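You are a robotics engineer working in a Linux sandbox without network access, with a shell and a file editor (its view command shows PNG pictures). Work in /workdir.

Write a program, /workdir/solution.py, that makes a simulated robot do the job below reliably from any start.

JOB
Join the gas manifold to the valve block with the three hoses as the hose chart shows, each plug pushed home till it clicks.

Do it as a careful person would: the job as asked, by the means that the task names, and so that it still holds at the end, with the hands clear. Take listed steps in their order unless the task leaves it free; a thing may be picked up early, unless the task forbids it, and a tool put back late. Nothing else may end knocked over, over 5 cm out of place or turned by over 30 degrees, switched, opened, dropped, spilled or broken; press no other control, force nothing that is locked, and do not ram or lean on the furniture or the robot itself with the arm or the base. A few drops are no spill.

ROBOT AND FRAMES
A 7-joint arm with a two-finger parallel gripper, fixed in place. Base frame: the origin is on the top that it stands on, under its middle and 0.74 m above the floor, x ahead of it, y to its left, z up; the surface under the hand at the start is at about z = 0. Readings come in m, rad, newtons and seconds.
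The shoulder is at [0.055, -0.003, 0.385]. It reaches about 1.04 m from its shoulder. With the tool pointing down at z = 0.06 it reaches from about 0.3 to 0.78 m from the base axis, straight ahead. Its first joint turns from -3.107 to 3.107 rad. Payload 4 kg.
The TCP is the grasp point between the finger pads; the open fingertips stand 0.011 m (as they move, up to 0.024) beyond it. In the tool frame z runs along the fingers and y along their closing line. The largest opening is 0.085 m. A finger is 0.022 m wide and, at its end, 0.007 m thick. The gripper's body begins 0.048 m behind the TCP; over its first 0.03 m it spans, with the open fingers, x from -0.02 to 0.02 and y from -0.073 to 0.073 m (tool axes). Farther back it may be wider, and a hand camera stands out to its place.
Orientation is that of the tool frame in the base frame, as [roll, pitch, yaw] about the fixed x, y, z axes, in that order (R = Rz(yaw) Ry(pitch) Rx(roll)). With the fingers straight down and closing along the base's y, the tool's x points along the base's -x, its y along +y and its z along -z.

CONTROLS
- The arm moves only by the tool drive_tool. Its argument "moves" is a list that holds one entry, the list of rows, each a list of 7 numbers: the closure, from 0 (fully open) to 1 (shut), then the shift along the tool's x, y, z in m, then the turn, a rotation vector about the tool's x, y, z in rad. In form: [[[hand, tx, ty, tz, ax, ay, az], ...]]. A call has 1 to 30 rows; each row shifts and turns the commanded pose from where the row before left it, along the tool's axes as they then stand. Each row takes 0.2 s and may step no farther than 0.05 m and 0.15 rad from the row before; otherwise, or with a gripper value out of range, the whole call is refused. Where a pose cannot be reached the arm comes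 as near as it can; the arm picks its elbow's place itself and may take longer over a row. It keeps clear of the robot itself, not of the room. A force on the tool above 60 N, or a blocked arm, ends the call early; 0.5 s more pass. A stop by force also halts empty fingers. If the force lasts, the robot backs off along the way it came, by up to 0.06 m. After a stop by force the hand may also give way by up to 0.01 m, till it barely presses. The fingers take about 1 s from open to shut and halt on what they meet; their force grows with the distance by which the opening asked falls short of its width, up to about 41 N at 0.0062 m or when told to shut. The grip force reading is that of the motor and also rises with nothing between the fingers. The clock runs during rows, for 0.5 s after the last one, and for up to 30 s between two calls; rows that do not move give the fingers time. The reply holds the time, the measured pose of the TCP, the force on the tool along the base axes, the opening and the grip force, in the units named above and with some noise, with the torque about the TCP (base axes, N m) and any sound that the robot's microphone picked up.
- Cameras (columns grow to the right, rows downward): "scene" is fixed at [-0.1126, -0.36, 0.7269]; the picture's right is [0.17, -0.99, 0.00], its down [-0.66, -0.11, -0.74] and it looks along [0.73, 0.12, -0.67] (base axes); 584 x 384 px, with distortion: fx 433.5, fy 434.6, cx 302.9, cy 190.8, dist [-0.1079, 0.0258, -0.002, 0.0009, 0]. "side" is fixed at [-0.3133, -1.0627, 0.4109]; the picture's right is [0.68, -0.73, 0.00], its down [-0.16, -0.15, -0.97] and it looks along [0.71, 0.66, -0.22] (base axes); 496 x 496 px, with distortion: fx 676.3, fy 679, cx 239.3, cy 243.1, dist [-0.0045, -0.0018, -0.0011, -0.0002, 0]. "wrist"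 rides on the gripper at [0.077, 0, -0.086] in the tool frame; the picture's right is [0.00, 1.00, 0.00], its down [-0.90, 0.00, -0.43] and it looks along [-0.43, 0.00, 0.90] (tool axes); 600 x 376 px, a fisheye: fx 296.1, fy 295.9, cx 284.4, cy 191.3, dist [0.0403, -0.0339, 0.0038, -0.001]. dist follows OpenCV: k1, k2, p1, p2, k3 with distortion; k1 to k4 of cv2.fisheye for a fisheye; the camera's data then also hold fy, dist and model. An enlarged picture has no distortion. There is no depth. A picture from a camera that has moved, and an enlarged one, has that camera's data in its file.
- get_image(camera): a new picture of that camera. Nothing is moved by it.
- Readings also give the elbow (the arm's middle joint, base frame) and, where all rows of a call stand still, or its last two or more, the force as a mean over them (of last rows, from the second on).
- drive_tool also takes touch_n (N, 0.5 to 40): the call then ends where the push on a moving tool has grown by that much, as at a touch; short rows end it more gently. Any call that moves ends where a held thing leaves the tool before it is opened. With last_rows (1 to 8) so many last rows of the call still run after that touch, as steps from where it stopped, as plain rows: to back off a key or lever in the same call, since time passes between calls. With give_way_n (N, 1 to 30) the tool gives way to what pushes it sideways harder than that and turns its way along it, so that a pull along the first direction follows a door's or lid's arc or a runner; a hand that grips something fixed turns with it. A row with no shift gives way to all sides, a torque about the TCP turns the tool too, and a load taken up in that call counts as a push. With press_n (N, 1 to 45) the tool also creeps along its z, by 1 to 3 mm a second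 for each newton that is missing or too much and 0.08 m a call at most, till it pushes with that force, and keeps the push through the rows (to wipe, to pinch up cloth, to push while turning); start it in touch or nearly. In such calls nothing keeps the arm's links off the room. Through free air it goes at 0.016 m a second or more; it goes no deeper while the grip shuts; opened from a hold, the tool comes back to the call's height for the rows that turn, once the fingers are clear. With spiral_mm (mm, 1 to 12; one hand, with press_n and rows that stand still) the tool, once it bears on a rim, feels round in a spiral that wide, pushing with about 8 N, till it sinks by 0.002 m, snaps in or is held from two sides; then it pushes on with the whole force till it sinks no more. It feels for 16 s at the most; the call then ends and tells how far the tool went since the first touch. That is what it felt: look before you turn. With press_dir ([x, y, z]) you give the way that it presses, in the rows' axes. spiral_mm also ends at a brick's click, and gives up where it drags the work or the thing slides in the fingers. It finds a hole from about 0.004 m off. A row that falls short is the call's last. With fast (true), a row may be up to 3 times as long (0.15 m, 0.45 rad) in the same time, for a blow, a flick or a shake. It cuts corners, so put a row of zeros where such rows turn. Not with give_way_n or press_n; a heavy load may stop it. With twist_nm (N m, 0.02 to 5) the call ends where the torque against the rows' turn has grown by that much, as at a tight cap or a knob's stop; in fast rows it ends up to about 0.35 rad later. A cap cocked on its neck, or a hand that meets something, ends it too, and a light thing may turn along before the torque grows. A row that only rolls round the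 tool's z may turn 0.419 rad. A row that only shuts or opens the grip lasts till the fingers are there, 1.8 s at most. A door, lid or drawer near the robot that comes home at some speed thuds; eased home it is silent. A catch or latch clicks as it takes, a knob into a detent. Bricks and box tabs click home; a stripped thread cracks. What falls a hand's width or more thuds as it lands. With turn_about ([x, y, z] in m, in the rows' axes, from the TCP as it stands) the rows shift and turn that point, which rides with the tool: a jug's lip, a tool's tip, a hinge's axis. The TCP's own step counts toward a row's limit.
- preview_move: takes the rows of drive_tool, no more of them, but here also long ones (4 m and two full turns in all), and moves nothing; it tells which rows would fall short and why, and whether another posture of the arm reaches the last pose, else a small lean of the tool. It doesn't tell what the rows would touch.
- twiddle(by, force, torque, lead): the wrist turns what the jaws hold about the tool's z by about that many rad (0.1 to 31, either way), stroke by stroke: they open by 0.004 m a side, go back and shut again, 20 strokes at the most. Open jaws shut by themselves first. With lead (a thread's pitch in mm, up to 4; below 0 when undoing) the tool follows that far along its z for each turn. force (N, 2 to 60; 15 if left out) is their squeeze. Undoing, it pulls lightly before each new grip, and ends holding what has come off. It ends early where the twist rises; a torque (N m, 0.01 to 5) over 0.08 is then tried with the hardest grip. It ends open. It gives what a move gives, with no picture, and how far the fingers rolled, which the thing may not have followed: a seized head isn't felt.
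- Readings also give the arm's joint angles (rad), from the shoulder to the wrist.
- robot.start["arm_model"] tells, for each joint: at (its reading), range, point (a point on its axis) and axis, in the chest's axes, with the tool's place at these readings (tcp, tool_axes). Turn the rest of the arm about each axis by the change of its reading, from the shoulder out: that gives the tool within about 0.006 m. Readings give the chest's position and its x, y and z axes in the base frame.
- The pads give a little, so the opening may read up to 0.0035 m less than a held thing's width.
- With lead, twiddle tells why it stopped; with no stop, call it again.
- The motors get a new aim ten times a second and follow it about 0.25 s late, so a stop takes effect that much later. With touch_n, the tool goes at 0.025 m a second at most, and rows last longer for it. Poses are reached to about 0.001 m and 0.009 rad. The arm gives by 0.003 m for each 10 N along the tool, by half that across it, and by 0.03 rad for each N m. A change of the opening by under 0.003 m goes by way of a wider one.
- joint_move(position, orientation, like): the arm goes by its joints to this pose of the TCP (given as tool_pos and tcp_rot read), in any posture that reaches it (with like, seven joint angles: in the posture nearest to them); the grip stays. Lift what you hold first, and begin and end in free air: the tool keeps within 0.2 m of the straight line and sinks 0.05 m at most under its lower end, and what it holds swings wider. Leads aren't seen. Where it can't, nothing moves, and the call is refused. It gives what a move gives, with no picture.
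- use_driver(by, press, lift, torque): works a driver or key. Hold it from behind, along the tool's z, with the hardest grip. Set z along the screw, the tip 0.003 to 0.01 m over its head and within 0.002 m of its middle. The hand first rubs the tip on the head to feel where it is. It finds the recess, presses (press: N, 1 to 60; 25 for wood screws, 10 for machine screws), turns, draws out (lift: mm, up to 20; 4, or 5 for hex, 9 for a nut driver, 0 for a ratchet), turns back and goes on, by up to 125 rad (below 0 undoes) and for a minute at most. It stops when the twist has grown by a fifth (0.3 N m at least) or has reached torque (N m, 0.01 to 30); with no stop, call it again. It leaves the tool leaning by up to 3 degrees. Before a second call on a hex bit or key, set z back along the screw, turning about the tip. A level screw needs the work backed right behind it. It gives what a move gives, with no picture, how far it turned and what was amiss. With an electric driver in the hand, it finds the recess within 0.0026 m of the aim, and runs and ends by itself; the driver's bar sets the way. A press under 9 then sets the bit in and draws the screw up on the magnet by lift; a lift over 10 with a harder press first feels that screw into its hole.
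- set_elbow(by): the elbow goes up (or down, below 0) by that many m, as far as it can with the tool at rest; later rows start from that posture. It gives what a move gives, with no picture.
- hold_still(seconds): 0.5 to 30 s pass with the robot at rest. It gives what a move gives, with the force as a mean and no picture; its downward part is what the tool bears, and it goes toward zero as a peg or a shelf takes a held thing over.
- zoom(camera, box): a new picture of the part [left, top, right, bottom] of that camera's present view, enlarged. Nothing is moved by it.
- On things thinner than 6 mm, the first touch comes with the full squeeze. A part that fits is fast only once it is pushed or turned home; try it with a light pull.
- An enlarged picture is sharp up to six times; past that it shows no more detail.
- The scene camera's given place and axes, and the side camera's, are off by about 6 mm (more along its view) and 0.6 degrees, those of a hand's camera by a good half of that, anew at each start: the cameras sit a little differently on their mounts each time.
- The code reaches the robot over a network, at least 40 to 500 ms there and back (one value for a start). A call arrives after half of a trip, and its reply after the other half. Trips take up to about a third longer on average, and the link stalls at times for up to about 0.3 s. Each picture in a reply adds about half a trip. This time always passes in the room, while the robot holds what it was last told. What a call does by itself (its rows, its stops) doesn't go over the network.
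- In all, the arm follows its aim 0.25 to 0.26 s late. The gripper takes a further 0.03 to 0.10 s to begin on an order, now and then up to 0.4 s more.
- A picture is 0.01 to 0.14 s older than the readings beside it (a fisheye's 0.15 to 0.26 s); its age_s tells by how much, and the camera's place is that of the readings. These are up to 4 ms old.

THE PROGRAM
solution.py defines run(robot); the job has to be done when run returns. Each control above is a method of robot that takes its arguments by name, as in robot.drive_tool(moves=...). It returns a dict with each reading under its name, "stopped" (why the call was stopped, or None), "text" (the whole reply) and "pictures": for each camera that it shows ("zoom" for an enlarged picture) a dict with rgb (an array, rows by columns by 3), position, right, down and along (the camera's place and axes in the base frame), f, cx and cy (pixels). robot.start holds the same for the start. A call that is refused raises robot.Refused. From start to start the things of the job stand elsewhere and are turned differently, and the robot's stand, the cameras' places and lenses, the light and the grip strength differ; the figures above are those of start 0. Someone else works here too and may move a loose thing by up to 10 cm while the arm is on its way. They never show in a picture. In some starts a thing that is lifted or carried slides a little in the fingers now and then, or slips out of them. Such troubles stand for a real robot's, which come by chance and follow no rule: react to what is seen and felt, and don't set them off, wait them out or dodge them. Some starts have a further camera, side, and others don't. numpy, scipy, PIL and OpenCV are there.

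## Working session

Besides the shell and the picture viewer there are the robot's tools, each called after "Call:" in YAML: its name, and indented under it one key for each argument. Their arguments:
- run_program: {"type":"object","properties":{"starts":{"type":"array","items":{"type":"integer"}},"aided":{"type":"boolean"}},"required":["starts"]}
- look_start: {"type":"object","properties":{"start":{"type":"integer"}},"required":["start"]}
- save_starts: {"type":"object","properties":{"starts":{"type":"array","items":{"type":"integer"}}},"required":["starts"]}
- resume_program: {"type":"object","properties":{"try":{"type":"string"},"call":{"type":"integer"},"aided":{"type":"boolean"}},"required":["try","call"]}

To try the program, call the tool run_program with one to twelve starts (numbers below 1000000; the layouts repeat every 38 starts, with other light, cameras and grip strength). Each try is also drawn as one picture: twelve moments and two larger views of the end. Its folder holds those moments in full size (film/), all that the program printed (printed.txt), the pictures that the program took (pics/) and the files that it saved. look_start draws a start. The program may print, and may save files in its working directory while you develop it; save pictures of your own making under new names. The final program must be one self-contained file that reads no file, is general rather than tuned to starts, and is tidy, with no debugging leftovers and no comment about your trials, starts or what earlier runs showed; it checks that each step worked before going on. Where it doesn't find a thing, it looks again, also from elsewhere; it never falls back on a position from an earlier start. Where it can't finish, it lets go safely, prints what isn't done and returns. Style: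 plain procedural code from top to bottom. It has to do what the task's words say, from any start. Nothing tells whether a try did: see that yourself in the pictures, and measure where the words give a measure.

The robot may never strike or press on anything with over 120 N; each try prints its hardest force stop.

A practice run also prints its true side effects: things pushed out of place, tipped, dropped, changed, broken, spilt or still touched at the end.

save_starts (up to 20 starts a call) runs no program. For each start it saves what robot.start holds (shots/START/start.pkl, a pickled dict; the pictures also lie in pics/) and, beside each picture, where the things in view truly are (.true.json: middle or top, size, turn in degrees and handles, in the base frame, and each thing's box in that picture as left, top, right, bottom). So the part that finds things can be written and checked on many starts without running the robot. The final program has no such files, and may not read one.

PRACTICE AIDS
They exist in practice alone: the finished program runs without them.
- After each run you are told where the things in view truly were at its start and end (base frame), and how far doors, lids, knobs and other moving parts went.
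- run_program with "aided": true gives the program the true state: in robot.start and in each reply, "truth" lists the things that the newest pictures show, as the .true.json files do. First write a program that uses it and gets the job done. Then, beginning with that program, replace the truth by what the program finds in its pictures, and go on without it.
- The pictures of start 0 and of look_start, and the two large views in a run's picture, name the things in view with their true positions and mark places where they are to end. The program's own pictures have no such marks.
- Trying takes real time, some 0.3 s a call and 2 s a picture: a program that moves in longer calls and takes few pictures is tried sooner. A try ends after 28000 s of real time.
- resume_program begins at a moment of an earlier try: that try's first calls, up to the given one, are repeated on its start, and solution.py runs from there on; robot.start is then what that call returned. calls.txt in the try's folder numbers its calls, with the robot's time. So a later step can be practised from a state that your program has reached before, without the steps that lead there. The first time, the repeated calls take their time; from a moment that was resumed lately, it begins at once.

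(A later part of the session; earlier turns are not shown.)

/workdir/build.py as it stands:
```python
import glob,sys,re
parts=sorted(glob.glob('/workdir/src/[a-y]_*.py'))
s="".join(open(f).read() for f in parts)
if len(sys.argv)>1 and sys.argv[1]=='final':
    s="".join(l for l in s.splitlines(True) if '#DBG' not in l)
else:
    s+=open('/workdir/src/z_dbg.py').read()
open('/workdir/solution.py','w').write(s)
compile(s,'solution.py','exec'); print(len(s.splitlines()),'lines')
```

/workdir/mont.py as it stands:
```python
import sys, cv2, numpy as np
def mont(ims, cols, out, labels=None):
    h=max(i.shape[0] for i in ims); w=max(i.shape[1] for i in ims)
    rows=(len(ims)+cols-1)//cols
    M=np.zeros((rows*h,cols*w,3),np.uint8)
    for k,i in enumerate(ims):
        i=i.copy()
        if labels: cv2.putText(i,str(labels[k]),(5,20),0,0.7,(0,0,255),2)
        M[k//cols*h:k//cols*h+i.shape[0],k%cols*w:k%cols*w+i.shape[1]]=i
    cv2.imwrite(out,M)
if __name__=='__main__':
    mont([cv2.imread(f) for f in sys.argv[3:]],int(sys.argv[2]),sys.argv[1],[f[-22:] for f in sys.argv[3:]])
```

View /workdir/v/m.png

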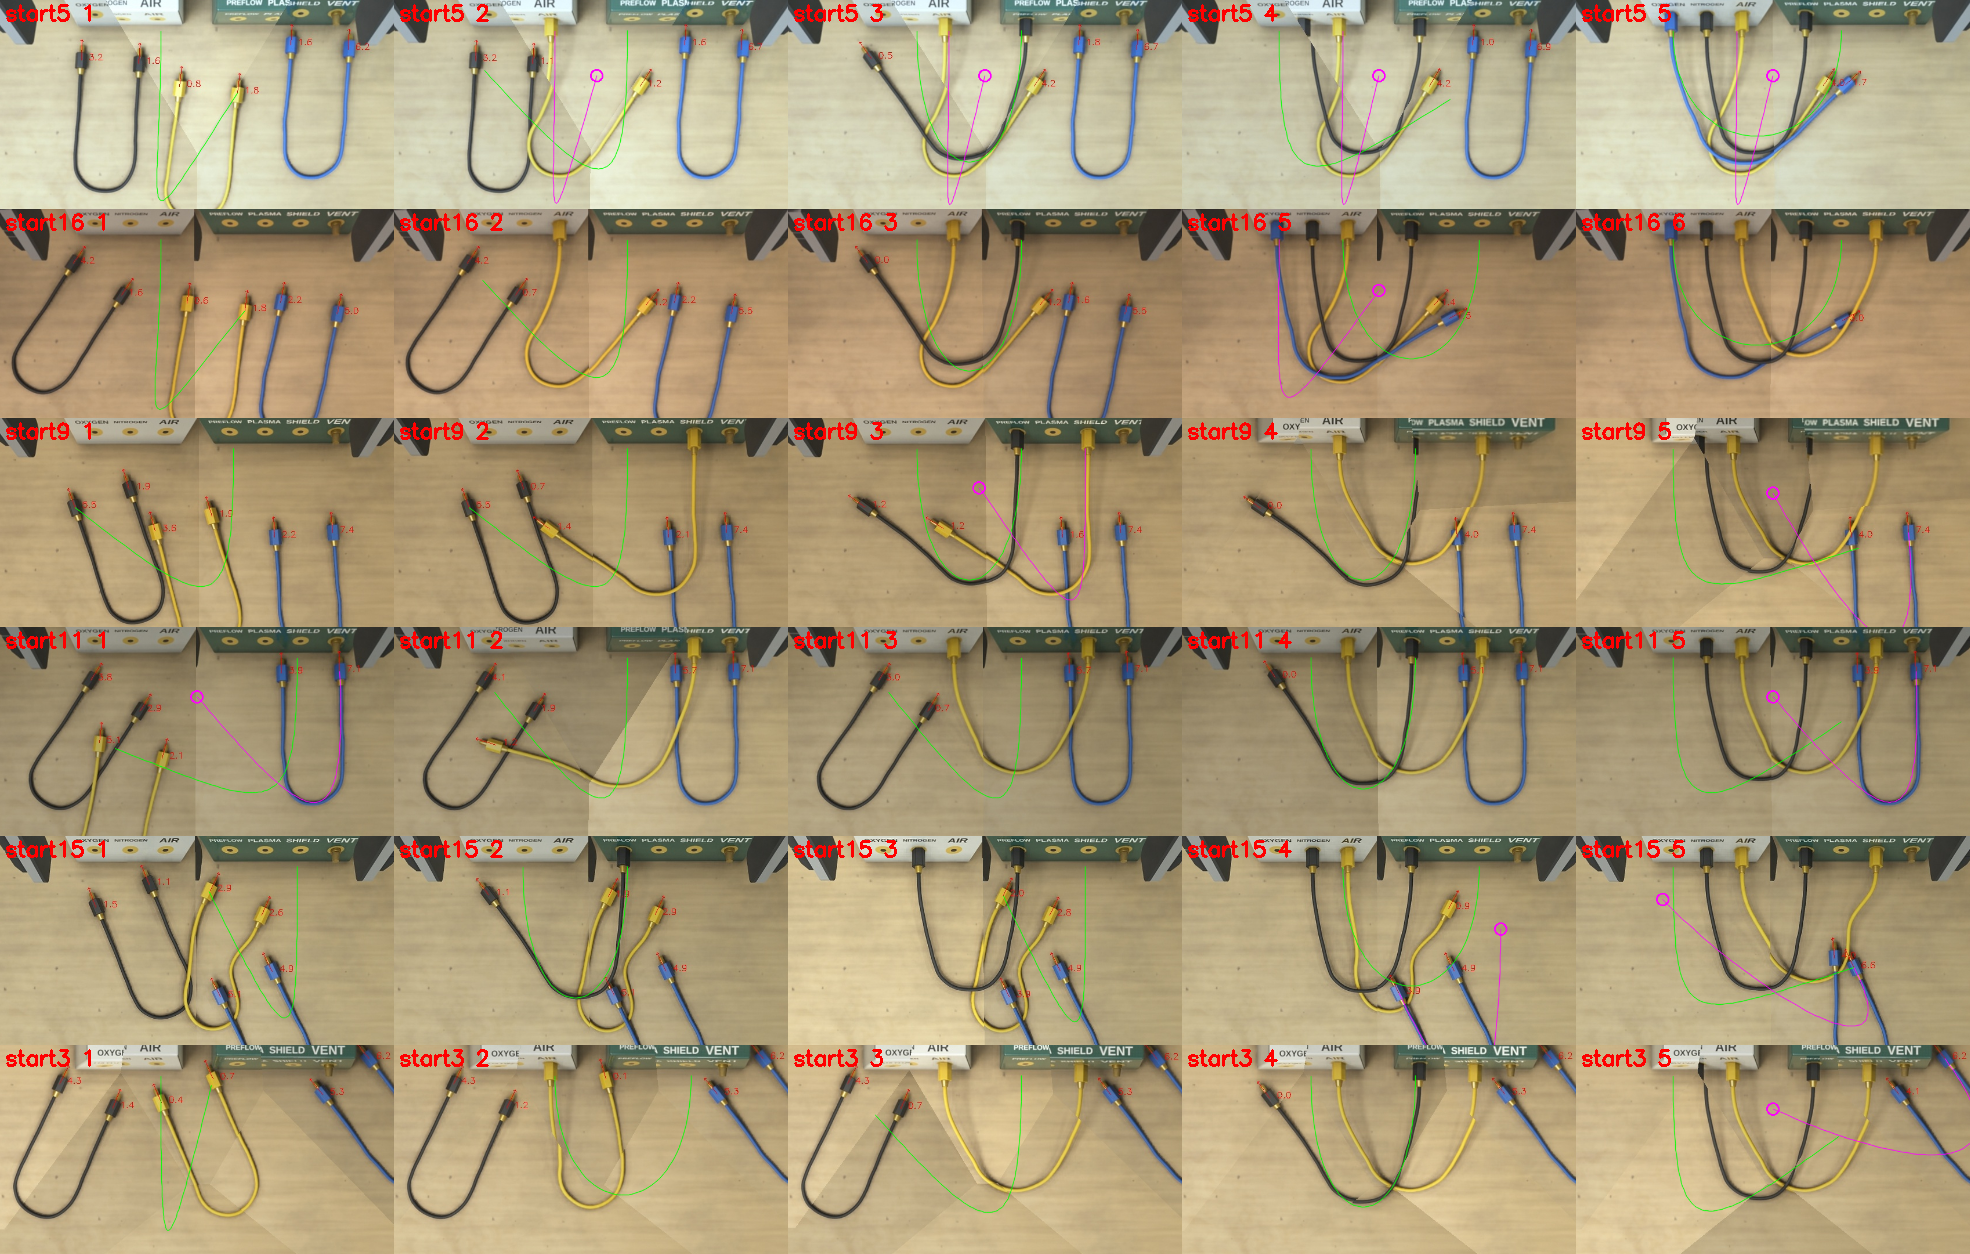

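```bash
cd /workdir && python3 build.py && python3 -m pyflakes solution.py 2>&1 | head
```

```text
1295 lines
python3.13: No module named pyflakes
```

Call:
run_program:
  starts: [5,16,17,19,20,21,22,23,25,27,28,30]

```text
start 5: the program ran to its end; ended at 458 s after 253 calls; force stops 0; side effects: none; picture: runs/020_start5/film.png
truly, at the start (base frame, m): blue hose middle [0.809, -0.105, 0.004]; blue plug middle [0.769, 0.033, 0.009], turned -4.0 degrees; blue plug middle [0.868, 0.026, 0.009], turned -4.0 degrees; black hose middle [0.448, -0.129, 0.004]; black plug middle [0.406, 0.009, 0.009], turned -4.0 degrees; black plug middle [0.506, 0.003, 0.009], turned -3.0 degrees; yellow hose middle [0.609, -0.18, 0.004]; yellow plug middle [0.576, -0.039, 0.009], turned -7.0 degrees; yellow plug middle [0.675, -0.051, 0.009], turned -7.0 degrees
truly, at the end (base frame, m): blue hose middle [0.591, -0.057, 0.026]; blue plug middle [0.436, 0.059, 0.045], turned 1.0 degrees; blue plug middle [0.725, 0.058, 0.045], turned -2.0 degrees; black hose middle [0.596, -0.07, 0.026]; black plug middle [0.49, 0.059, 0.045], turned 1.0 degrees; black plug middle [0.67, 0.058, 0.045], turned -1.0 degrees; yellow hose middle [0.636, -0.059, 0.026]; yellow plug middle [0.545, 0.059, 0.045], turned -1.0 degrees; yellow plug middle [0.78, 0.059, 0.045], turned -1.0 degrees; hose chart middle [0.562, 0.305, 0.161], turned -2.0 degrees
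All six plugs are home.
takes 6 failed 0 parks 1 shifts 1 pushes 6 surveys 8 contorted 0 port looks 6

start 16: the program ran to its end; ended at 455 s after 219 calls; force stops 0; side effects: none; picture: runs/020_start16/film.png
truly, at the start (base frame, m): blue hose middle [0.724, -0.041, 0.004]; blue plug middle [0.701, 0.101, 0.009], turned -11.0 degrees; blue plug middle [0.799, 0.082, 0.009], turned -11.0 degrees; black hose middle [0.311, 0.028, 0.004]; black plug middle [0.345, 0.168, 0.009], turned -34.0 degrees; black plug middle [0.428, 0.113, 0.009], turned -34.0 degrees; yellow hose middle [0.57, -0.042, 0.004]; yellow plug middle [0.54, 0.099, 0.009], turned -8.0 degrees; yellow plug middle [0.639, 0.085, 0.009], turned -8.0 degrees
truly, at the end (base frame, m): blue hose middle [0.53, 0.091, 0.03]; blue plug middle [0.385, 0.209, 0.045], turned 1.0 degrees; blue plug middle [0.675, 0.209, 0.045], turned -1.0 degrees; black hose middle [0.531, 0.079, 0.023]; black plug middle [0.44, 0.209, 0.045], turned 1.0 degrees; black plug middle [0.62, 0.209, 0.045], turned -1.0 degrees; yellow hose middle [0.61, 0.085, 0.023]; yellow plug middle [0.495, 0.209, 0.045], turned 0.0 degrees; yellow plug middle [0.73, 0.209, 0.045], turned -1.0 degrees; hose chart middle [0.53, 0.428, 0.161], turned 4.0 degrees
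All six plugs are home.
takes 6 failed 0 parks 1 shifts 0 pushes 6 surveys 7 contorted 0 port looks 6

start 17: the program ran to its end; ended at 520 s after 314 calls; force stops 0; side effects: none; picture: runs/020_start17/film.png
truly, at the start (base frame, m): blue hose middle [0.624, -0.37, 0.004]; blue plug middle [0.62, -0.226, 0.009], turned -19.0 degrees; blue plug middle [0.715, -0.258, 0.009], turned -19.0 degrees; black hose middle [0.449, -0.322, 0.006]; black plug middle [0.427, -0.179, 0.009], turned -11.0 degrees; black plug middle [0.526, -0.2, 0.009], turned -13.0 degrees; yellow hose middle [0.519, -0.256, 0.004]; yellow plug middle [0.513, -0.112, 0.009], turned -18.0 degrees; yellow plug middle [0.608, -0.142, 0.009], turned -18.0 degrees; hose chart middle [0.576, 0.144, 0.161], turned -1.0 degrees
truly, at the end (base frame, m): blue hose middle [0.479, -0.209, 0.028]; blue plug middle [0.335, -0.092, 0.045], turned 0.0 degrees; blue plug middle [0.624, -0.092, 0.045], turned -1.0 degrees; black hose middle [0.506, -0.217, 0.024]; black plug middle [0.391, -0.092, 0.045], turned 1.0 degrees; black plug middle [0.57, -0.092, 0.045], turned -1.0 degrees; yellow hose middle [0.545, -0.215, 0.028]; yellow plug middle [0.445, -0.091, 0.045], turned -1.0 degrees; yellow plug middle [0.679, -0.092, 0.045], turned -2.0 degrees; hose chart middle [0.576, 0.144, 0.161], turned -1.0 degrees
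All six plugs are home.
takes 6 failed 0 parks 0 shifts 3 pushes 6 surveys 9 contorted 0 port looks 6

start 19: the program ran to its end; ended at 483 s after 287 calls; force stops 0; side effects: none; picture: runs/020_start19/film.png
truly, at the start (base frame, m): blue hose middle [0.75, -0.414, 0.004]; blue plug middle [0.67, -0.294, 0.009], turned 13.0 degrees; blue plug middle [0.767, -0.271, 0.009], turned 13.0 degrees; black hose middle [0.425, -0.349, 0.004]; black plug middle [0.364, -0.218, 0.009], turned 5.0 degrees; black plug middle [0.464, -0.21, 0.009], turned 5.0 degrees; yellow hose middle [0.61, -0.334, 0.004]; yellow plug middle [0.522, -0.219, 0.009], turned 17.0 degrees; yellow plug middle [0.618, -0.19, 0.009], turned 17.0 degrees
truly, at the end (base frame, m): blue hose middle [0.545, -0.257, 0.032]; blue plug middle [0.386, -0.142, 0.045], turned 2.0 degrees; blue plug middle [0.675, -0.142, 0.045], turned -1.0 degrees; black hose middle [0.533, -0.271, 0.022]; black plug middle [0.44, -0.142, 0.045], turned 0.0 degrees; black plug middle [0.62, -0.142, 0.045], turned -1.0 degrees; yellow hose middle [0.589, -0.262, 0.028]; yellow plug middle [0.495, -0.142, 0.045], turned -1.0 degrees; yellow plug middle [0.729, -0.142, 0.045], turned -2.0 degrees; hose chart middle [0.628, 0.096, 0.161], turned 3.0 degrees
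All six plugs are home.
takes 6 failed 0 parks 1 shifts 2 pushes 6 surveys 9 contorted 0 port looks 6

start 20: the program ran to its end; ended at 409 s after 234 calls; force stops 0; side effects: none; picture: runs/020_start20/film.png
truly, at the start (base frame, m): blue hose middle [0.324, -0.684, 0.004]; blue plug middle [0.412, -0.57, 0.009], turned -58.0 degrees; blue plug middle [0.465, -0.655, 0.009], turned -58.0 degrees; black hose middle [0.101, -0.521, 0.004]; black plug middle [0.112, -0.377, 0.009], turned -25.0 degrees; black plug middle [0.203, -0.419, 0.009], turned -25.0 degrees; yellow hose middle [0.115, -0.608, 0.006]; yellow plug middle [0.115, -0.462, 0.009], turned -19.0 degrees; yellow plug middle [0.209, -0.499, 0.009], turned -21.0 degrees
truly, at the end (base frame, m): blue hose middle [0.227, -0.522, 0.03]; blue plug middle [0.208, -0.337, 0.045], turned -44.0 degrees; blue plug middle [0.412, -0.542, 0.045], turned -46.0 degrees; black hose middle [0.217, -0.53, 0.023]; black plug middle [0.247, -0.376, 0.045], turned -44.0 degrees; black plug middle [0.374, -0.503, 0.045], turned -46.0 degrees; yellow hose middle [0.28, -0.586, 0.023]; yellow plug middle [0.286, -0.415, 0.045], turned -44.0 degrees; yellow plug middle [0.451, -0.581, 0.045], turned -46.0 degrees; hose chart middle [0.457, -0.223, 0.161], turned -46.0 degrees
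All six plugs are home.
takes 6 failed 0 parks 0 shifts 1 pushes 6 surveys 7 contorted 0 port looks 6

start 21: the program ran to its end; ended at 491 s after 273 calls; force stops 0; side effects: none; picture: runs/020_start21/film.png
truly, at the start (base frame, m): blue hose middle [0.821, -0.183, 0.004]; blue plug middle [0.71, -0.091, 0.009], turned 30.0 degrees; blue plug middle [0.796, -0.041, 0.009], turned 30.0 degrees; black hose middle [0.422, -0.244, 0.004]; black plug middle [0.321, -0.141, 0.009], turned 24.0 degrees; black plug middle [0.412, -0.1, 0.009], turned 24.0 degrees; yellow hose middle [0.619, -0.212, 0.004]; yellow plug middle [0.507, -0.121, 0.009], turned 31.0 degrees; yellow plug middle [0.593, -0.07, 0.009], turned 31.0 degrees
truly, at the end (base frame, m): blue hose middle [0.48, -0.157, 0.023]; blue plug middle [0.335, -0.041, 0.045], turned 1.0 degrees; blue plug middle [0.625, -0.042, 0.045], turned -1.0 degrees; black hose middle [0.481, -0.172, 0.024]; black plug middle [0.39, -0.043, 0.045], turned 0.0 degrees; black plug middle [0.57, -0.042, 0.045], turned -1.0 degrees; yellow hose middle [0.564, -0.166, 0.023]; yellow plug middle [0.445, -0.042, 0.045], turned 1.0 degrees; yellow plug middle [0.68, -0.042, 0.045], turned -1.0 degrees; hose chart middle [0.436, 0.198, 0.161], turned -1.0 degrees
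All six plugs are home.
takes 6 failed 0 parks 0 shifts 0 pushes 6 surveys 6 contorted 0 port looks 6

start 22: the program ran to its end; ended at 487 s after 263 calls; force stops 0; side effects: none; picture: runs/020_start22/film.png
truly, at the start (base frame, m): blue hose middle [0.754, -0.338, 0.004]; blue plug middle [0.676, -0.217, 0.009], turned 12.0 degrees; blue plug middle [0.774, -0.195, 0.009], turned 12.0 degrees; black hose middle [0.316, -0.339, 0.004]; black plug middle [0.288, -0.198, 0.009], turned -9.0 degrees; black plug middle [0.387, -0.214, 0.009], turned -9.0 degrees; yellow hose middle [0.587, -0.269, 0.004]; yellow plug middle [0.539, -0.133, 0.009], turned -1.0 degrees; yellow plug middle [0.639, -0.135, 0.009], turned -1.0 degrees
truly, at the end (base frame, m): blue hose middle [0.479, -0.207, 0.023]; blue plug middle [0.335, -0.091, 0.045], turned 0.0 degrees; blue plug middle [0.624, -0.092, 0.045], turned -1.0 degrees; black hose middle [0.481, -0.221, 0.024]; black plug middle [0.39, -0.091, 0.045], turned 0.0 degrees; black plug middle [0.57, -0.092, 0.045], turned -1.0 degrees; yellow hose middle [0.561, -0.216, 0.023]; yellow plug middle [0.445, -0.091, 0.045], turned 0.0 degrees; yellow plug middle [0.68, -0.091, 0.045], turned 0.0 degrees; hose chart middle [0.584, 0.136, 0.161], turned 2.0 degrees
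All six plugs are home.
takes 6 failed 0 parks 1 shifts 1 pushes 6 surveys 8 contorted 0 port looks 6

start 23: the program ran to its end; ended at 480 s after 231 calls; force stops 0; side effects: none; picture: runs/020_start23/film.png
truly, at the start (base frame, m): blue hose middle [0.756, -0.136, 0.004]; blue plug middle [0.734, 0.009, 0.009], turned -10.0 degrees; blue plug middle [0.83, -0.015, 0.009], turned -10.0 degrees; black hose middle [0.473, -0.125, 0.004]; black plug middle [0.378, -0.016, 0.009], turned 21.0 degrees; black plug middle [0.472, 0.02, 0.009], turned 21.0 degrees; yellow hose middle [0.689, -0.151, 0.008]; yellow plug middle [0.571, -0.08, 0.009], turned 39.0 degrees; yellow plug middle [0.617, -0.029, 0.009], turned 50.0 degrees
truly, at the end (base frame, m): blue hose middle [0.595, -0.056, 0.032]; blue plug middle [0.435, 0.059, 0.045], turned 1.0 degrees; blue plug middle [0.725, 0.058, 0.045], turned -1.0 degrees; black hose middle [0.583, -0.071, 0.022]; black plug middle [0.49, 0.059, 0.045], turned 0.0 degrees; black plug middle [0.67, 0.058, 0.044], turned -1.0 degrees; yellow hose middle [0.64, -0.062, 0.028]; yellow plug middle [0.545, 0.059, 0.045], turned 0.0 degrees; yellow plug middle [0.78, 0.058, 0.045], turned -1.0 degrees; hose chart middle [0.643, 0.292, 0.161], turned 5.0 degrees
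All six plugs are home.
takes 6 failed 0 parks 0 shifts 1 pushes 6 surveys 7 contorted 0 port looks 6

start 25: the program ran to its end; ended at 1041 s after 602 calls; force stops 0; side effects: none; picture: runs/020_start25/film.png
truly, at the start (base frame, m): blue hose middle [0.718, -0.369, 0.004]; blue plug middle [0.642, -0.246, 0.009], turned 11.0 degrees; blue plug middle [0.74, -0.227, 0.009], turned 11.0 degrees; black hose middle [0.344, -0.281, 0.004]; black plug middle [0.385, -0.143, 0.009], turned -37.0 degrees; black plug middle [0.471, -0.206, 0.009], turned -40.0 degrees; yellow hose middle [0.465, -0.27, 0.006]; yellow plug middle [0.455, -0.131, 0.009], turned -18.0 degrees; yellow plug middle [0.561, -0.154, 0.009], turned -23.0 degrees; hose chart middle [0.553, 0.16, 0.161], turned 2.0 degrees
truly, at the end (base frame, m): blue hose middle [0.584, -0.209, 0.03]; blue plug middle [0.435, -0.091, 0.045], turned 0.0 degrees; blue plug middle [0.725, -0.092, 0.045], turned -1.0 degrees; black hose middle [0.571, -0.22, 0.025]; black plug middle [0.49, -0.092, 0.045], turned 1.0 degrees; black plug middle [0.67, -0.092, 0.045], turned 0.0 degrees; yellow hose middle [0.655, -0.216, 0.025]; yellow plug middle [0.545, -0.092, 0.045], turned 0.0 degrees; yellow plug middle [0.779, -0.092, 0.045], turned -2.0 degrees; hose chart middle [0.553, 0.16, 0.161], turned 2.0 degrees
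All six plugs are home.
takes 7 failed 0 parks 1 shifts 10 pushes 7 surveys 18 contorted 0 port looks 18

start 27: the program ran to its end; ended at 708 s after 413 calls; force stops 1, the hardest at 60 N; side effects: none; picture: runs/020_start27/film.png
truly, at the start (base frame, m): blue hose middle [0.893, -0.256, 0.004]; blue plug middle [0.779, -0.167, 0.009], turned 32.0 degrees; blue plug middle [0.864, -0.114, 0.009], turned 32.0 degrees; black hose middle [0.44, -0.302, 0.004]; black plug middle [0.342, -0.196, 0.009], turned 22.0 degrees; black plug middle [0.435, -0.158, 0.009], turned 22.0 degrees; yellow hose middle [0.596, -0.287, 0.004]; yellow plug middle [0.526, -0.161, 0.009], turned 9.0 degrees; yellow plug middle [0.624, -0.145, 0.009], turned 9.0 degrees
truly, at the end (base frame, m): blue hose middle [0.579, -0.208, 0.026]; blue plug middle [0.435, -0.091, 0.045], turned 0.0 degrees; blue plug middle [0.725, -0.092, 0.045], turned -1.0 degrees; black hose middle [0.581, -0.222, 0.022]; black plug middle [0.49, -0.092, 0.045], turned 0.0 degrees; black plug middle [0.67, -0.092, 0.045], turned -1.0 degrees; yellow hose middle [0.645, -0.214, 0.031]; yellow plug middle [0.545, -0.091, 0.045], turned 0.0 degrees; yellow plug middle [0.78, -0.091, 0.045], turned 0.0 degrees; hose chart middle [0.635, 0.146, 0.161], turned -4.0 degrees
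All six plugs are home.
takes 6 failed 0 parks 0 shifts 4 pushes 6 surveys 10 contorted 0 port looks 12

start 28: the program ran to its end; ended at 486 s after 272 calls; force stops 0; side effects: none; picture: runs/020_start28/film.png
truly, at the start (base frame, m): blue hose middle [0.632, 0.522, 0.004]; blue plug middle [0.498, 0.577, 0.009], turned 48.0 degrees; blue plug middle [0.566, 0.651, 0.009], turned 48.0 degrees; black hose middle [0.226, 0.262, 0.004]; black plug middle [0.126, 0.366, 0.009], turned 24.0 degrees; black plug middle [0.217, 0.406, 0.009], turned 24.0 degrees; yellow hose middle [0.471, 0.459, 0.004]; yellow plug middle [0.343, 0.526, 0.009], turned 42.0 degrees; yellow plug middle [0.417, 0.593, 0.009], turned 42.0 degrees
truly, at the end (base frame, m): blue hose middle [0.381, 0.44, 0.029]; blue plug middle [0.195, 0.42, 0.045], turned 46.0 degrees; blue plug middle [0.4, 0.625, 0.045], turned 43.0 degrees; black hose middle [0.401, 0.445, 0.024]; black plug middle [0.234, 0.459, 0.045], turned 46.0 degrees; black plug middle [0.361, 0.586, 0.044], turned 44.0 degrees; yellow hose middle [0.424, 0.479, 0.031]; yellow plug middle [0.273, 0.498, 0.045], turned 45.0 degrees; yellow plug middle [0.439, 0.664, 0.045], turned 45.0 degrees; hose chart middle [0.227, 0.757, 0.161], turned 47.0 degrees
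All six plugs are home.
takes 6 failed 0 parks 0 shifts 2 pushes 6 surveys 8 contorted 0 port looks 6

start 30: the program ran to its end; ended at 472 s after 266 calls; force stops 0; side effects: none; picture: runs/020_start30/film.png
truly, at the start (base frame, m): blue hose middle [0.797, -0.255, 0.004]; blue plug middle [0.724, -0.131, 0.009], turned 10.0 degrees; blue plug middle [0.822, -0.113, 0.009], turned 10.0 degrees; black hose middle [0.243, -0.203, 0.004]; black plug middle [0.29, -0.066, 0.009], turned -39.0 degrees; black plug middle [0.367, -0.129, 0.009], turned -39.0 degrees; yellow hose middle [0.504, -0.31, 0.004]; yellow plug middle [0.4, -0.21, 0.009], turned 26.0 degrees; yellow plug middle [0.49, -0.166, 0.009], turned 26.0 degrees
truly, at the end (base frame, m): blue hose middle [0.54, -0.155, 0.023]; blue plug middle [0.385, -0.041, 0.045], turned 0.0 degrees; blue plug middle [0.675, -0.042, 0.045], turned 0.0 degrees; black hose middle [0.548, -0.168, 0.028]; black plug middle [0.44, -0.041, 0.045], turned 0.0 degrees; black plug middle [0.621, -0.042, 0.045], turned 1.0 degrees; yellow hose middle [0.589, -0.161, 0.032]; yellow plug middle [0.495, -0.041, 0.045], turned 0.0 degrees; yellow plug middle [0.729, -0.042, 0.045], turned -3.0 degrees; hose chart middle [0.521, 0.184, 0.161], turned 0.0 degrees
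All six plugs are home.
takes 6 failed 0 parks 0 shifts 1 pushes 6 surveys 7 contorted 0 port looks 6
```

```bash
cd /workdir && cp -r src v/src_020 && python3 summ.py 020
```

```text
020_start5 yel>AIR(-0.03,0.11,-7) PARK@88:yel(0.08,0.11,-33) to(0.01,0.07,-14)c0.18 bla>PRE(-0.10,0.07,-4) SHIFT@190:yel(0.04,0.03,-0)o0.047 to(-0.00,0.07,-12)c0.17 bla>NIT(-0.18,0.08,34) blu>OXY(0.16,0.04,-4) blu>PLA(0.11,0.11,-52) yel>SHI(0.02,0.03,-14)
020_start16 yel>AIR(-0.02,0.12,-8) bla>PRE(-0.13,0.11,-34) bla>NIT(-0.20,0.05,37) blu>OXY(0.14,0.12,-11) PARK@268:blu(0.12,0.15,-63) to(-0.00,0.07,-31)c0.19 yel>SHI(0.09,0.12,-42) blu>PLA(0.02,0.05,-16)
020_start17 bla>NIT(-0.08,0.10,-11) bla>PRE(0.03,0.11,-30) yel>AIR(0.01,0.03,-18) blu>OXY(0.11,0.15,-19) SHIFT@248:yel(0.10,0.06,-29)o0.041 to(0.17,0.08,-40)c0.14 SHIFT@311:blu(0.10,0.20,-73)o0.077 touch@320 to(-0.00,0.07,-31)c0.22 SHIFT@362:yel(0.10,0.06,-30)o0.053 to(0.17,0.08,-40)c0.14 yel>SHI(0.16,0.08,-44) blu>PLA(0.02,0.06,-22)
020_start19 yel>AIR(-0.04,0.09,17) PARK@80:yel(0.07,0.05,-11) to(0.01,0.07,-14)c0.17 bla>PRE(-0.09,0.08,4) SHIFT@176:yel(0.03,0.03,-2)o0.041 to(-0.00,0.07,-12)c0.16 bla>NIT(-0.18,0.09,41) blu>OXY(0.11,0.17,13) blu>PLA(0.12,0.15,-59) SHIFT@371:yel(0.02,0.01,-3)o0.059 to(0.01,0.07,-14)c0.15 yel>SHI(0.01,0.07,-12)
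020_start20 yel>SHI(-0.06,0.13,24) yel>AIR(-0.12,0.16,68) bla>PRE(-0.12,0.08,20) bla>NIT(-0.20,0.11,52) SHIFT@245:blu(0.14,0.03,-13)o0.041 to(-0.00,0.07,28)c0.24 blu>OXY(-0.00,0.07,26) blu>PLA(0.12,0.06,-38)
020_start21 yel>SHI(0.09,0.04,30) bla>PRE(-0.10,0.07,24) bla>NIT(-0.18,0.11,49) NOCLICK2.6: touch@253 yel>AIR(0.00,0.09,30) blu>OXY(0.20,0.06,30) blu>PLA(0.14,0.07,-51)
020_start22 yel>AIR(0.03,0.06,-1) bla>PRE(-0.12,0.14,-9) bla>NIT(-0.21,0.11,54) blu>OXY(0.17,0.14,12) PARK@264:yel(0.13,0.05,-39) to(-0.00,0.07,-12)c0.22 blu>PLA(0.12,0.14,-63) SHIFT@362:yel(0.03,0.04,-13)o0.041 to(-0.00,0.07,-12)c0.16 yel>SHI(0.00,0.07,-7)
020_start23 yel>AIR(-0.04,0.15,39) bla>PRE(-0.14,0.05,21) bla>NIT(-0.21,0.09,51) blu>OXY(0.13,0.06,-10) blu>PLA(0.12,0.12,-52) SHIFT@353:yel(0.04,0.03,7)o0.047 to(-0.00,0.07,-13)c0.17 yel>SHI(0.00,0.07,-8)
020_start25 PARK@48:blu(0.04,0.17,11) to(0.01,0.07,23)c0.33 blu>PLA(0.17,0.10,-16) bla>PRE(-0.14,0.13,-40) yel>SHI(-0.05,0.07,-14) blu>OXY(0.00,0.06,13) SHIFT@322:yel(-0.12,0.05,35)o0.095 to(-0.02,0.07,34)c0.10 touch@342 SHIFT@371:yel(-0.08,0.09,42)o0.083 touch@386 to(-0.02,0.07,34)c0.10 touch@390 SHIFT@419:bla(-0.07,0.12,53)o0.173 to(-0.01,0.07,14)c0.15 touch@441 SHIFT@471:bla(-0.03,0.13,32)o0.059 touch@486 to(-0.00,0.07,12)c0.15 SHIFT@525:yel(-0.02,0.05,25)o0.053 touch@533 NOHOSE SHIFT@559:yel(-0.02,0.05,25)o0.107 touch@574 to(-0.05,0.07,38)c0.12 touch@578 SHIFT@606:yel(-0.02,0.07,42)o0.053 touch@615 NOHOSE SHIFT@639:yel(-0.01,0.07,39)o0.089 touch@656 to(-0.05,0.07,38)c0.12 touch@660 POP@671 yel>AIR(-0.01,0.08,41) SHIFT@732:bla(-0.08,0.06,32)o0.197 to(-0.11,0.09,34)c0.16 touch@757 SHIFT@798:bla(-0.04,0.11,33)o0.053 to(-0.11,0.07,31)c0.25 bla>NIT(-0.11,0.07,30) out3.4/0.62 touch@901 out-2.4/0.18 out1.1/0.58 out-2.1/0.19 blu>PLA(-0.01,0.06,-16) out1.0/0.67
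020_start27 yel>AIR(-0.08,0.08,9) bla>PRE(-0.17,0.08,22) SHIFT@166:yel(0.04,0.03,-6)o0.041 to(-0.00,0.07,-13)c0.16 bla>NIT(-0.21,0.13,55) SHIFT@288:blu(0.17,0.09,32)o0.041 to(-0.20,0.07,66)c0.47 blu>OXY(-0.20,0.07,60) yel>SHI(0.00,0.06,-1) SHIFT@457:blu(0.10,0.06,-46)o0.119 touch@472 to(0.01,0.07,-33)c0.26 touch@476 HARD@488 COURSE64 SHIFT@519:blu(0.03,0.13,-42)o0.041 to(-0.00,0.09,-35)c0.29 blu>PLA(0.02,0.06,-35) out3.2/0.58 touch@636 out2.0/0.60 touch@672
020_start28 yel>AIR(0.01,0.04,-3) bla>PRE(-0.17,0.04,-21) bla>NIT(-0.19,0.05,37) blu>OXY(0.15,0.12,2) SHIFT@275:yel(0.11,0.04,-30)o0.047 to(0.01,0.07,-14)c0.18 blu>PLA(0.11,0.16,-61) SHIFT@373:yel(0.04,0.03,-8)o0.041 to(0.01,0.07,-14)c0.15 yel>SHI(0.00,0.05,6)
020_start30 bla>PRE(-0.19,0.10,-39) blu>OXY(0.17,0.10,10) yel>SHI(-0.07,0.14,26) bla>NIT(-0.06,0.08,55) SHIFT@300:yel(-0.14,0.12,56)o0.179 to(-0.02,0.07,34)c0.13 touch@326 yel>AIR(-0.08,0.15,51) blu>PLA(0.15,0.15,-68)
```

```bash
cd /workdir && cat > sv.py <<'E'
import sys,glob,cv2
from mont import mont
ims=[];labs=[]
for a in sys.argv[2:]:
    d,*ks=a.split(':')
    fs=sorted(glob.glob(f'runs/{d}/s??.jpg'))
    if ks: fs=[f'runs/{d}/s%02d.jpg'%int(k) for k in ks[0].split(',')]
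    for f in fs: ims.append(cv2.resize(cv2.imread(f)[60:440,100:700],None,fx=.65,fy=.65,interpolation=cv2.INTER_AREA)); labs.append(d.split('start')[1]+' '+f[-7:-4])
mont(ims,int(sys.argv[1]),'v/m.png',labs)
E
python3 sv.py 5 020_start5:2,3,4,5,8 020_start19:2,3,4,5,8 020_start22:5,6,7,8 020_start23:1,2,3,5,6,7 020_start28:2,5,6,7,8
```

```text
(no output)
```

View /workdir/v/m.png

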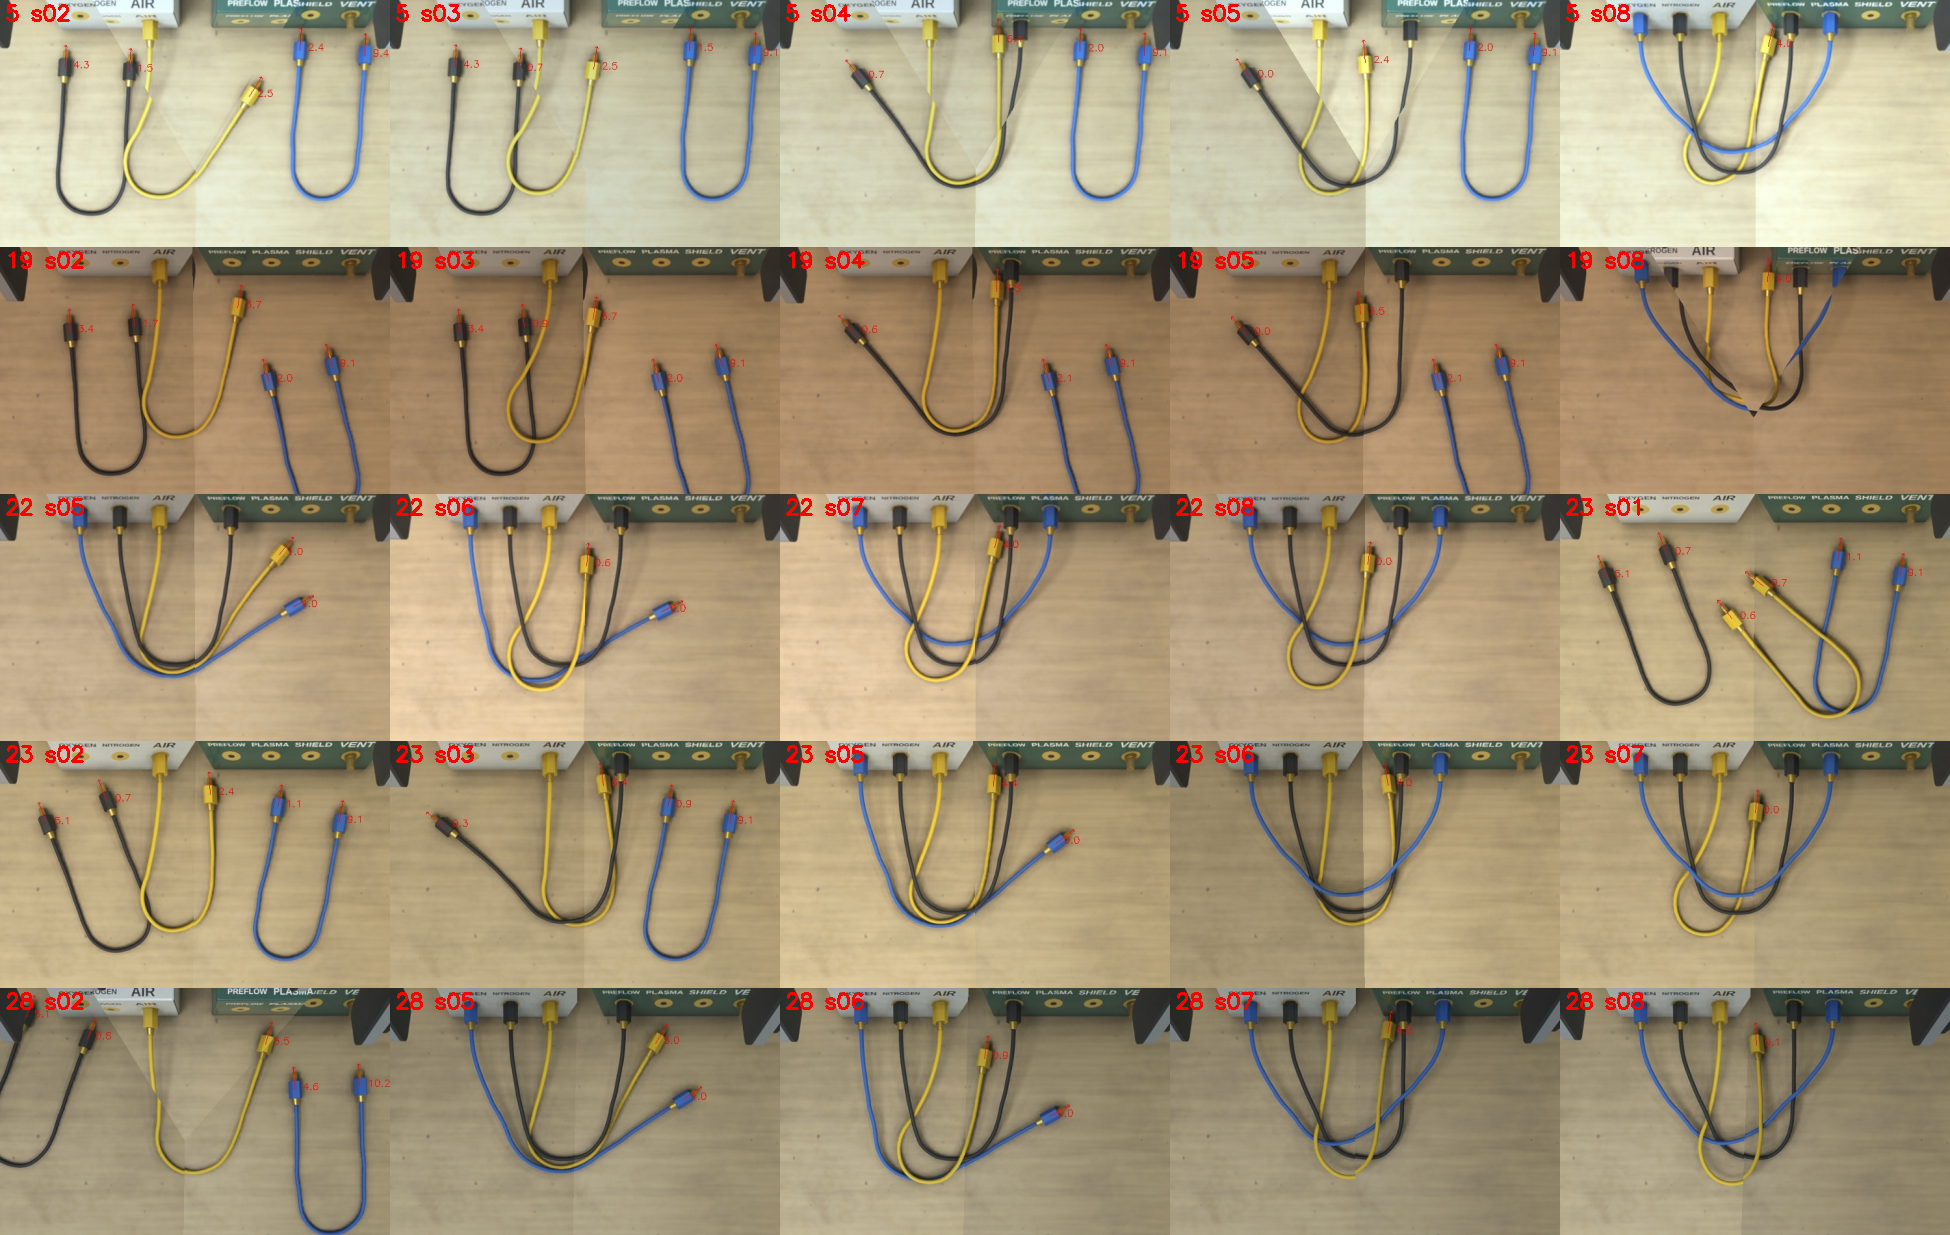

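```bash
cd /workdir && python3 sv.py 5 020_start25
```

```text
(no output)
```

View /workdir/v/m.png

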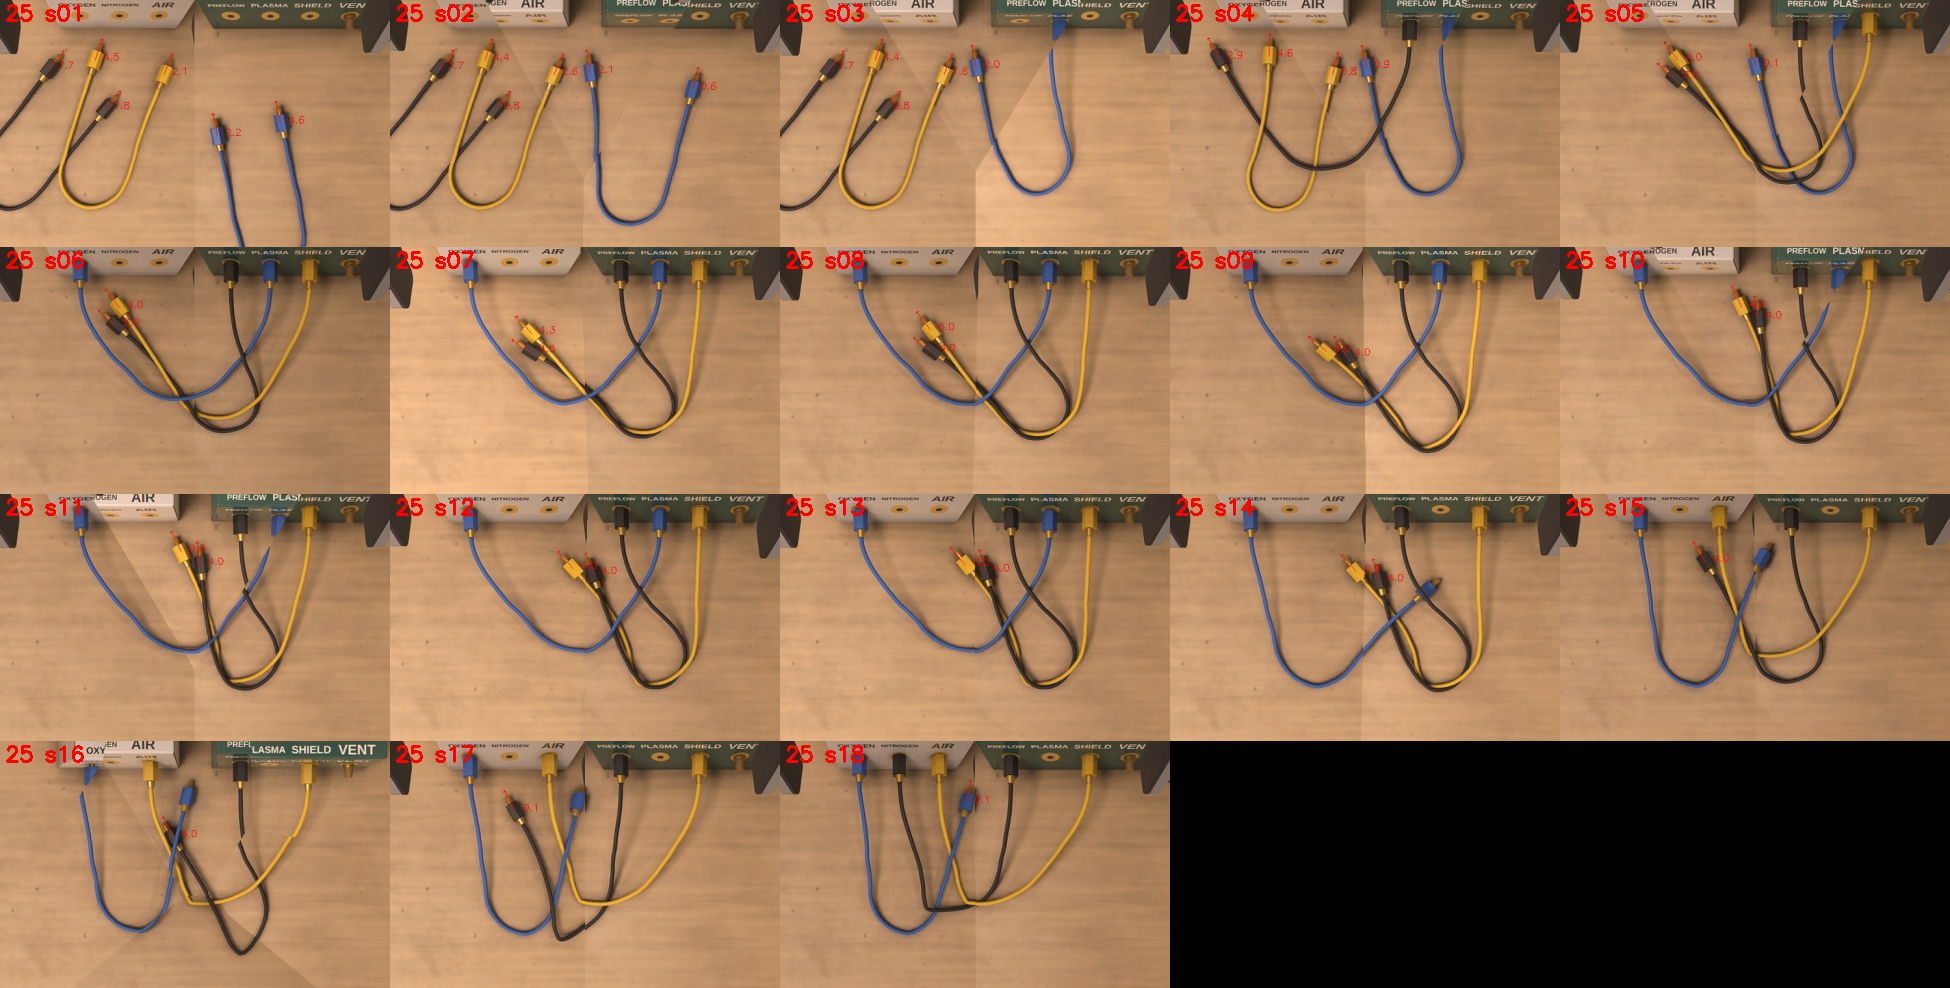

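```bash
cd /workdir && cat > dv.py <<'E'
import sys,re,cv2
from mont import mont
ims=[];labs=[]
for d in sys.argv[3:]:
    for l in open(f'runs/{d}/log.txt'):
        if re.search(sys.argv[2],l) and '#' in l:
            n=int(l.split('#')[1]); ims.append(cv2.resize(cv2.imread(f'runs/{d}/d%03d.jpg'%n),(390,390),interpolation=cv2.INTER_AREA))
mont(ims,int(sys.argv[1]),'v/m.png')
E
python3 dv.py 5 ' shift ' 020_start25 020_start27; grep -n "^6[5-7][0-9]\." runs/020_start25/replies.txt | cut -c1-220
```

```text
302:650.6 p[0.646, -0.218, 0.024] f[-0.0, 0.0, 0.0] g0.0215 j[-0.56, 1.25, -0.48, 1.1, 0.59, 0.92, -0.92] |  | None
303:651.7 p[0.646, -0.219, 0.024] f[-0.0, 0.0, -0.0] g0.0215 j[-0.57, 1.25, -0.49, 1.09, 0.58, 0.92, -0.92] |  | None
304:652.9 p[0.646, -0.22, 0.024] f[-0.0, 0.0, -0.0] g0.0057 j[-0.57, 1.25, -0.48, 1.09, 0.58, 0.92, -0.91] |  | None
305:656.2 p[0.676, -0.255, 0.044] f[-1.0, 5.0, 0.0] g0.0057 j[-0.57, 1.3, -0.5, 0.86, 0.55, 1.08, -0.79] |  | stopped in row 2: the force on the tool changed by as much as was asked; the commanded pose now lies on the ro
306:660.0 p[0.674, -0.249, 0.099] f[-0.0, 3.0, -2.0] g0.0057 j[-0.56, 1.22, -0.51, 0.86, 0.51, 1.17, -0.77] |  | stopped in row 3: the force on the tool changed by as much as was asked; the commanded pose now lies on the
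307:663.6 p[0.673, -0.25, 0.033] f[-1.0, 0.0, 0.0] g0.0057 j[-0.56, 1.32, -0.47, 0.86, 0.51, 1.06, -0.77] |  | None
308:664.6 p[0.673, -0.25, 0.033] f[-1.0, 0.0, 0.0] g0.0173 j[-0.56, 1.31, -0.47, 0.86, 0.51, 1.06, -0.77] |  | None
309:666.7 p[0.674, -0.252, 0.061] f[-2.0, 0.0, -0.0] g0.0173 j[-0.56, 1.27, -0.48, 0.87, 0.5, 1.1, -0.77] |  | None
310:668.5 p[0.674, -0.24, 0.149] f[-2.0, 8.0, -6.0] g0.0175 j[-0.56, 1.16, -0.52, 0.83, 0.47, 1.27, -0.75] |  | None
311:671.4 p[0.736, -0.2, 0.282] f[0.0, -0.0, -0.0] g0.0849 j[-0.22, 1.07, -0.26, 0.56, 0.54, 1.49, -1.52] | pop | None
312:672.2 p[0.736, -0.2, 0.282] f[-0.0, 1.0, 0.0] g0.0849 j[-0.22, 1.07, -0.26, 0.56, 0.54, 1.49, -1.52] |  | None
313:674.9 p[0.473, -0.193, 0.277] f[-1.0, 0.0, 0.0] g0.0849 j[-0.46, 0.46, -0.3, 1.79, 0.54, 0.92, -1.72] |  | None
314:675.8 p[0.474, -0.193, 0.277] f[0.0, 0.0, 0.0] g0.0849 j[-0.46, 0.46, -0.3, 1.79, 0.54, 0.93, -1.72] |  | None
315:678.4 p[0.56, -0.123, 0.152] f[-0.0, 0.0, 0.0] g0.0849 j[-0.35, 0.73, -0.34, 1.85, 0.92, 0.55, -1.52] |  | None
316:679.3 p[0.56, -0.122, 0.152] f[0.0, 0.0, 0.0] g0.0849 j[-0.35, 0.73, -0.34, 1.85, 0.92, 0.55, -1.52] |  | None
```

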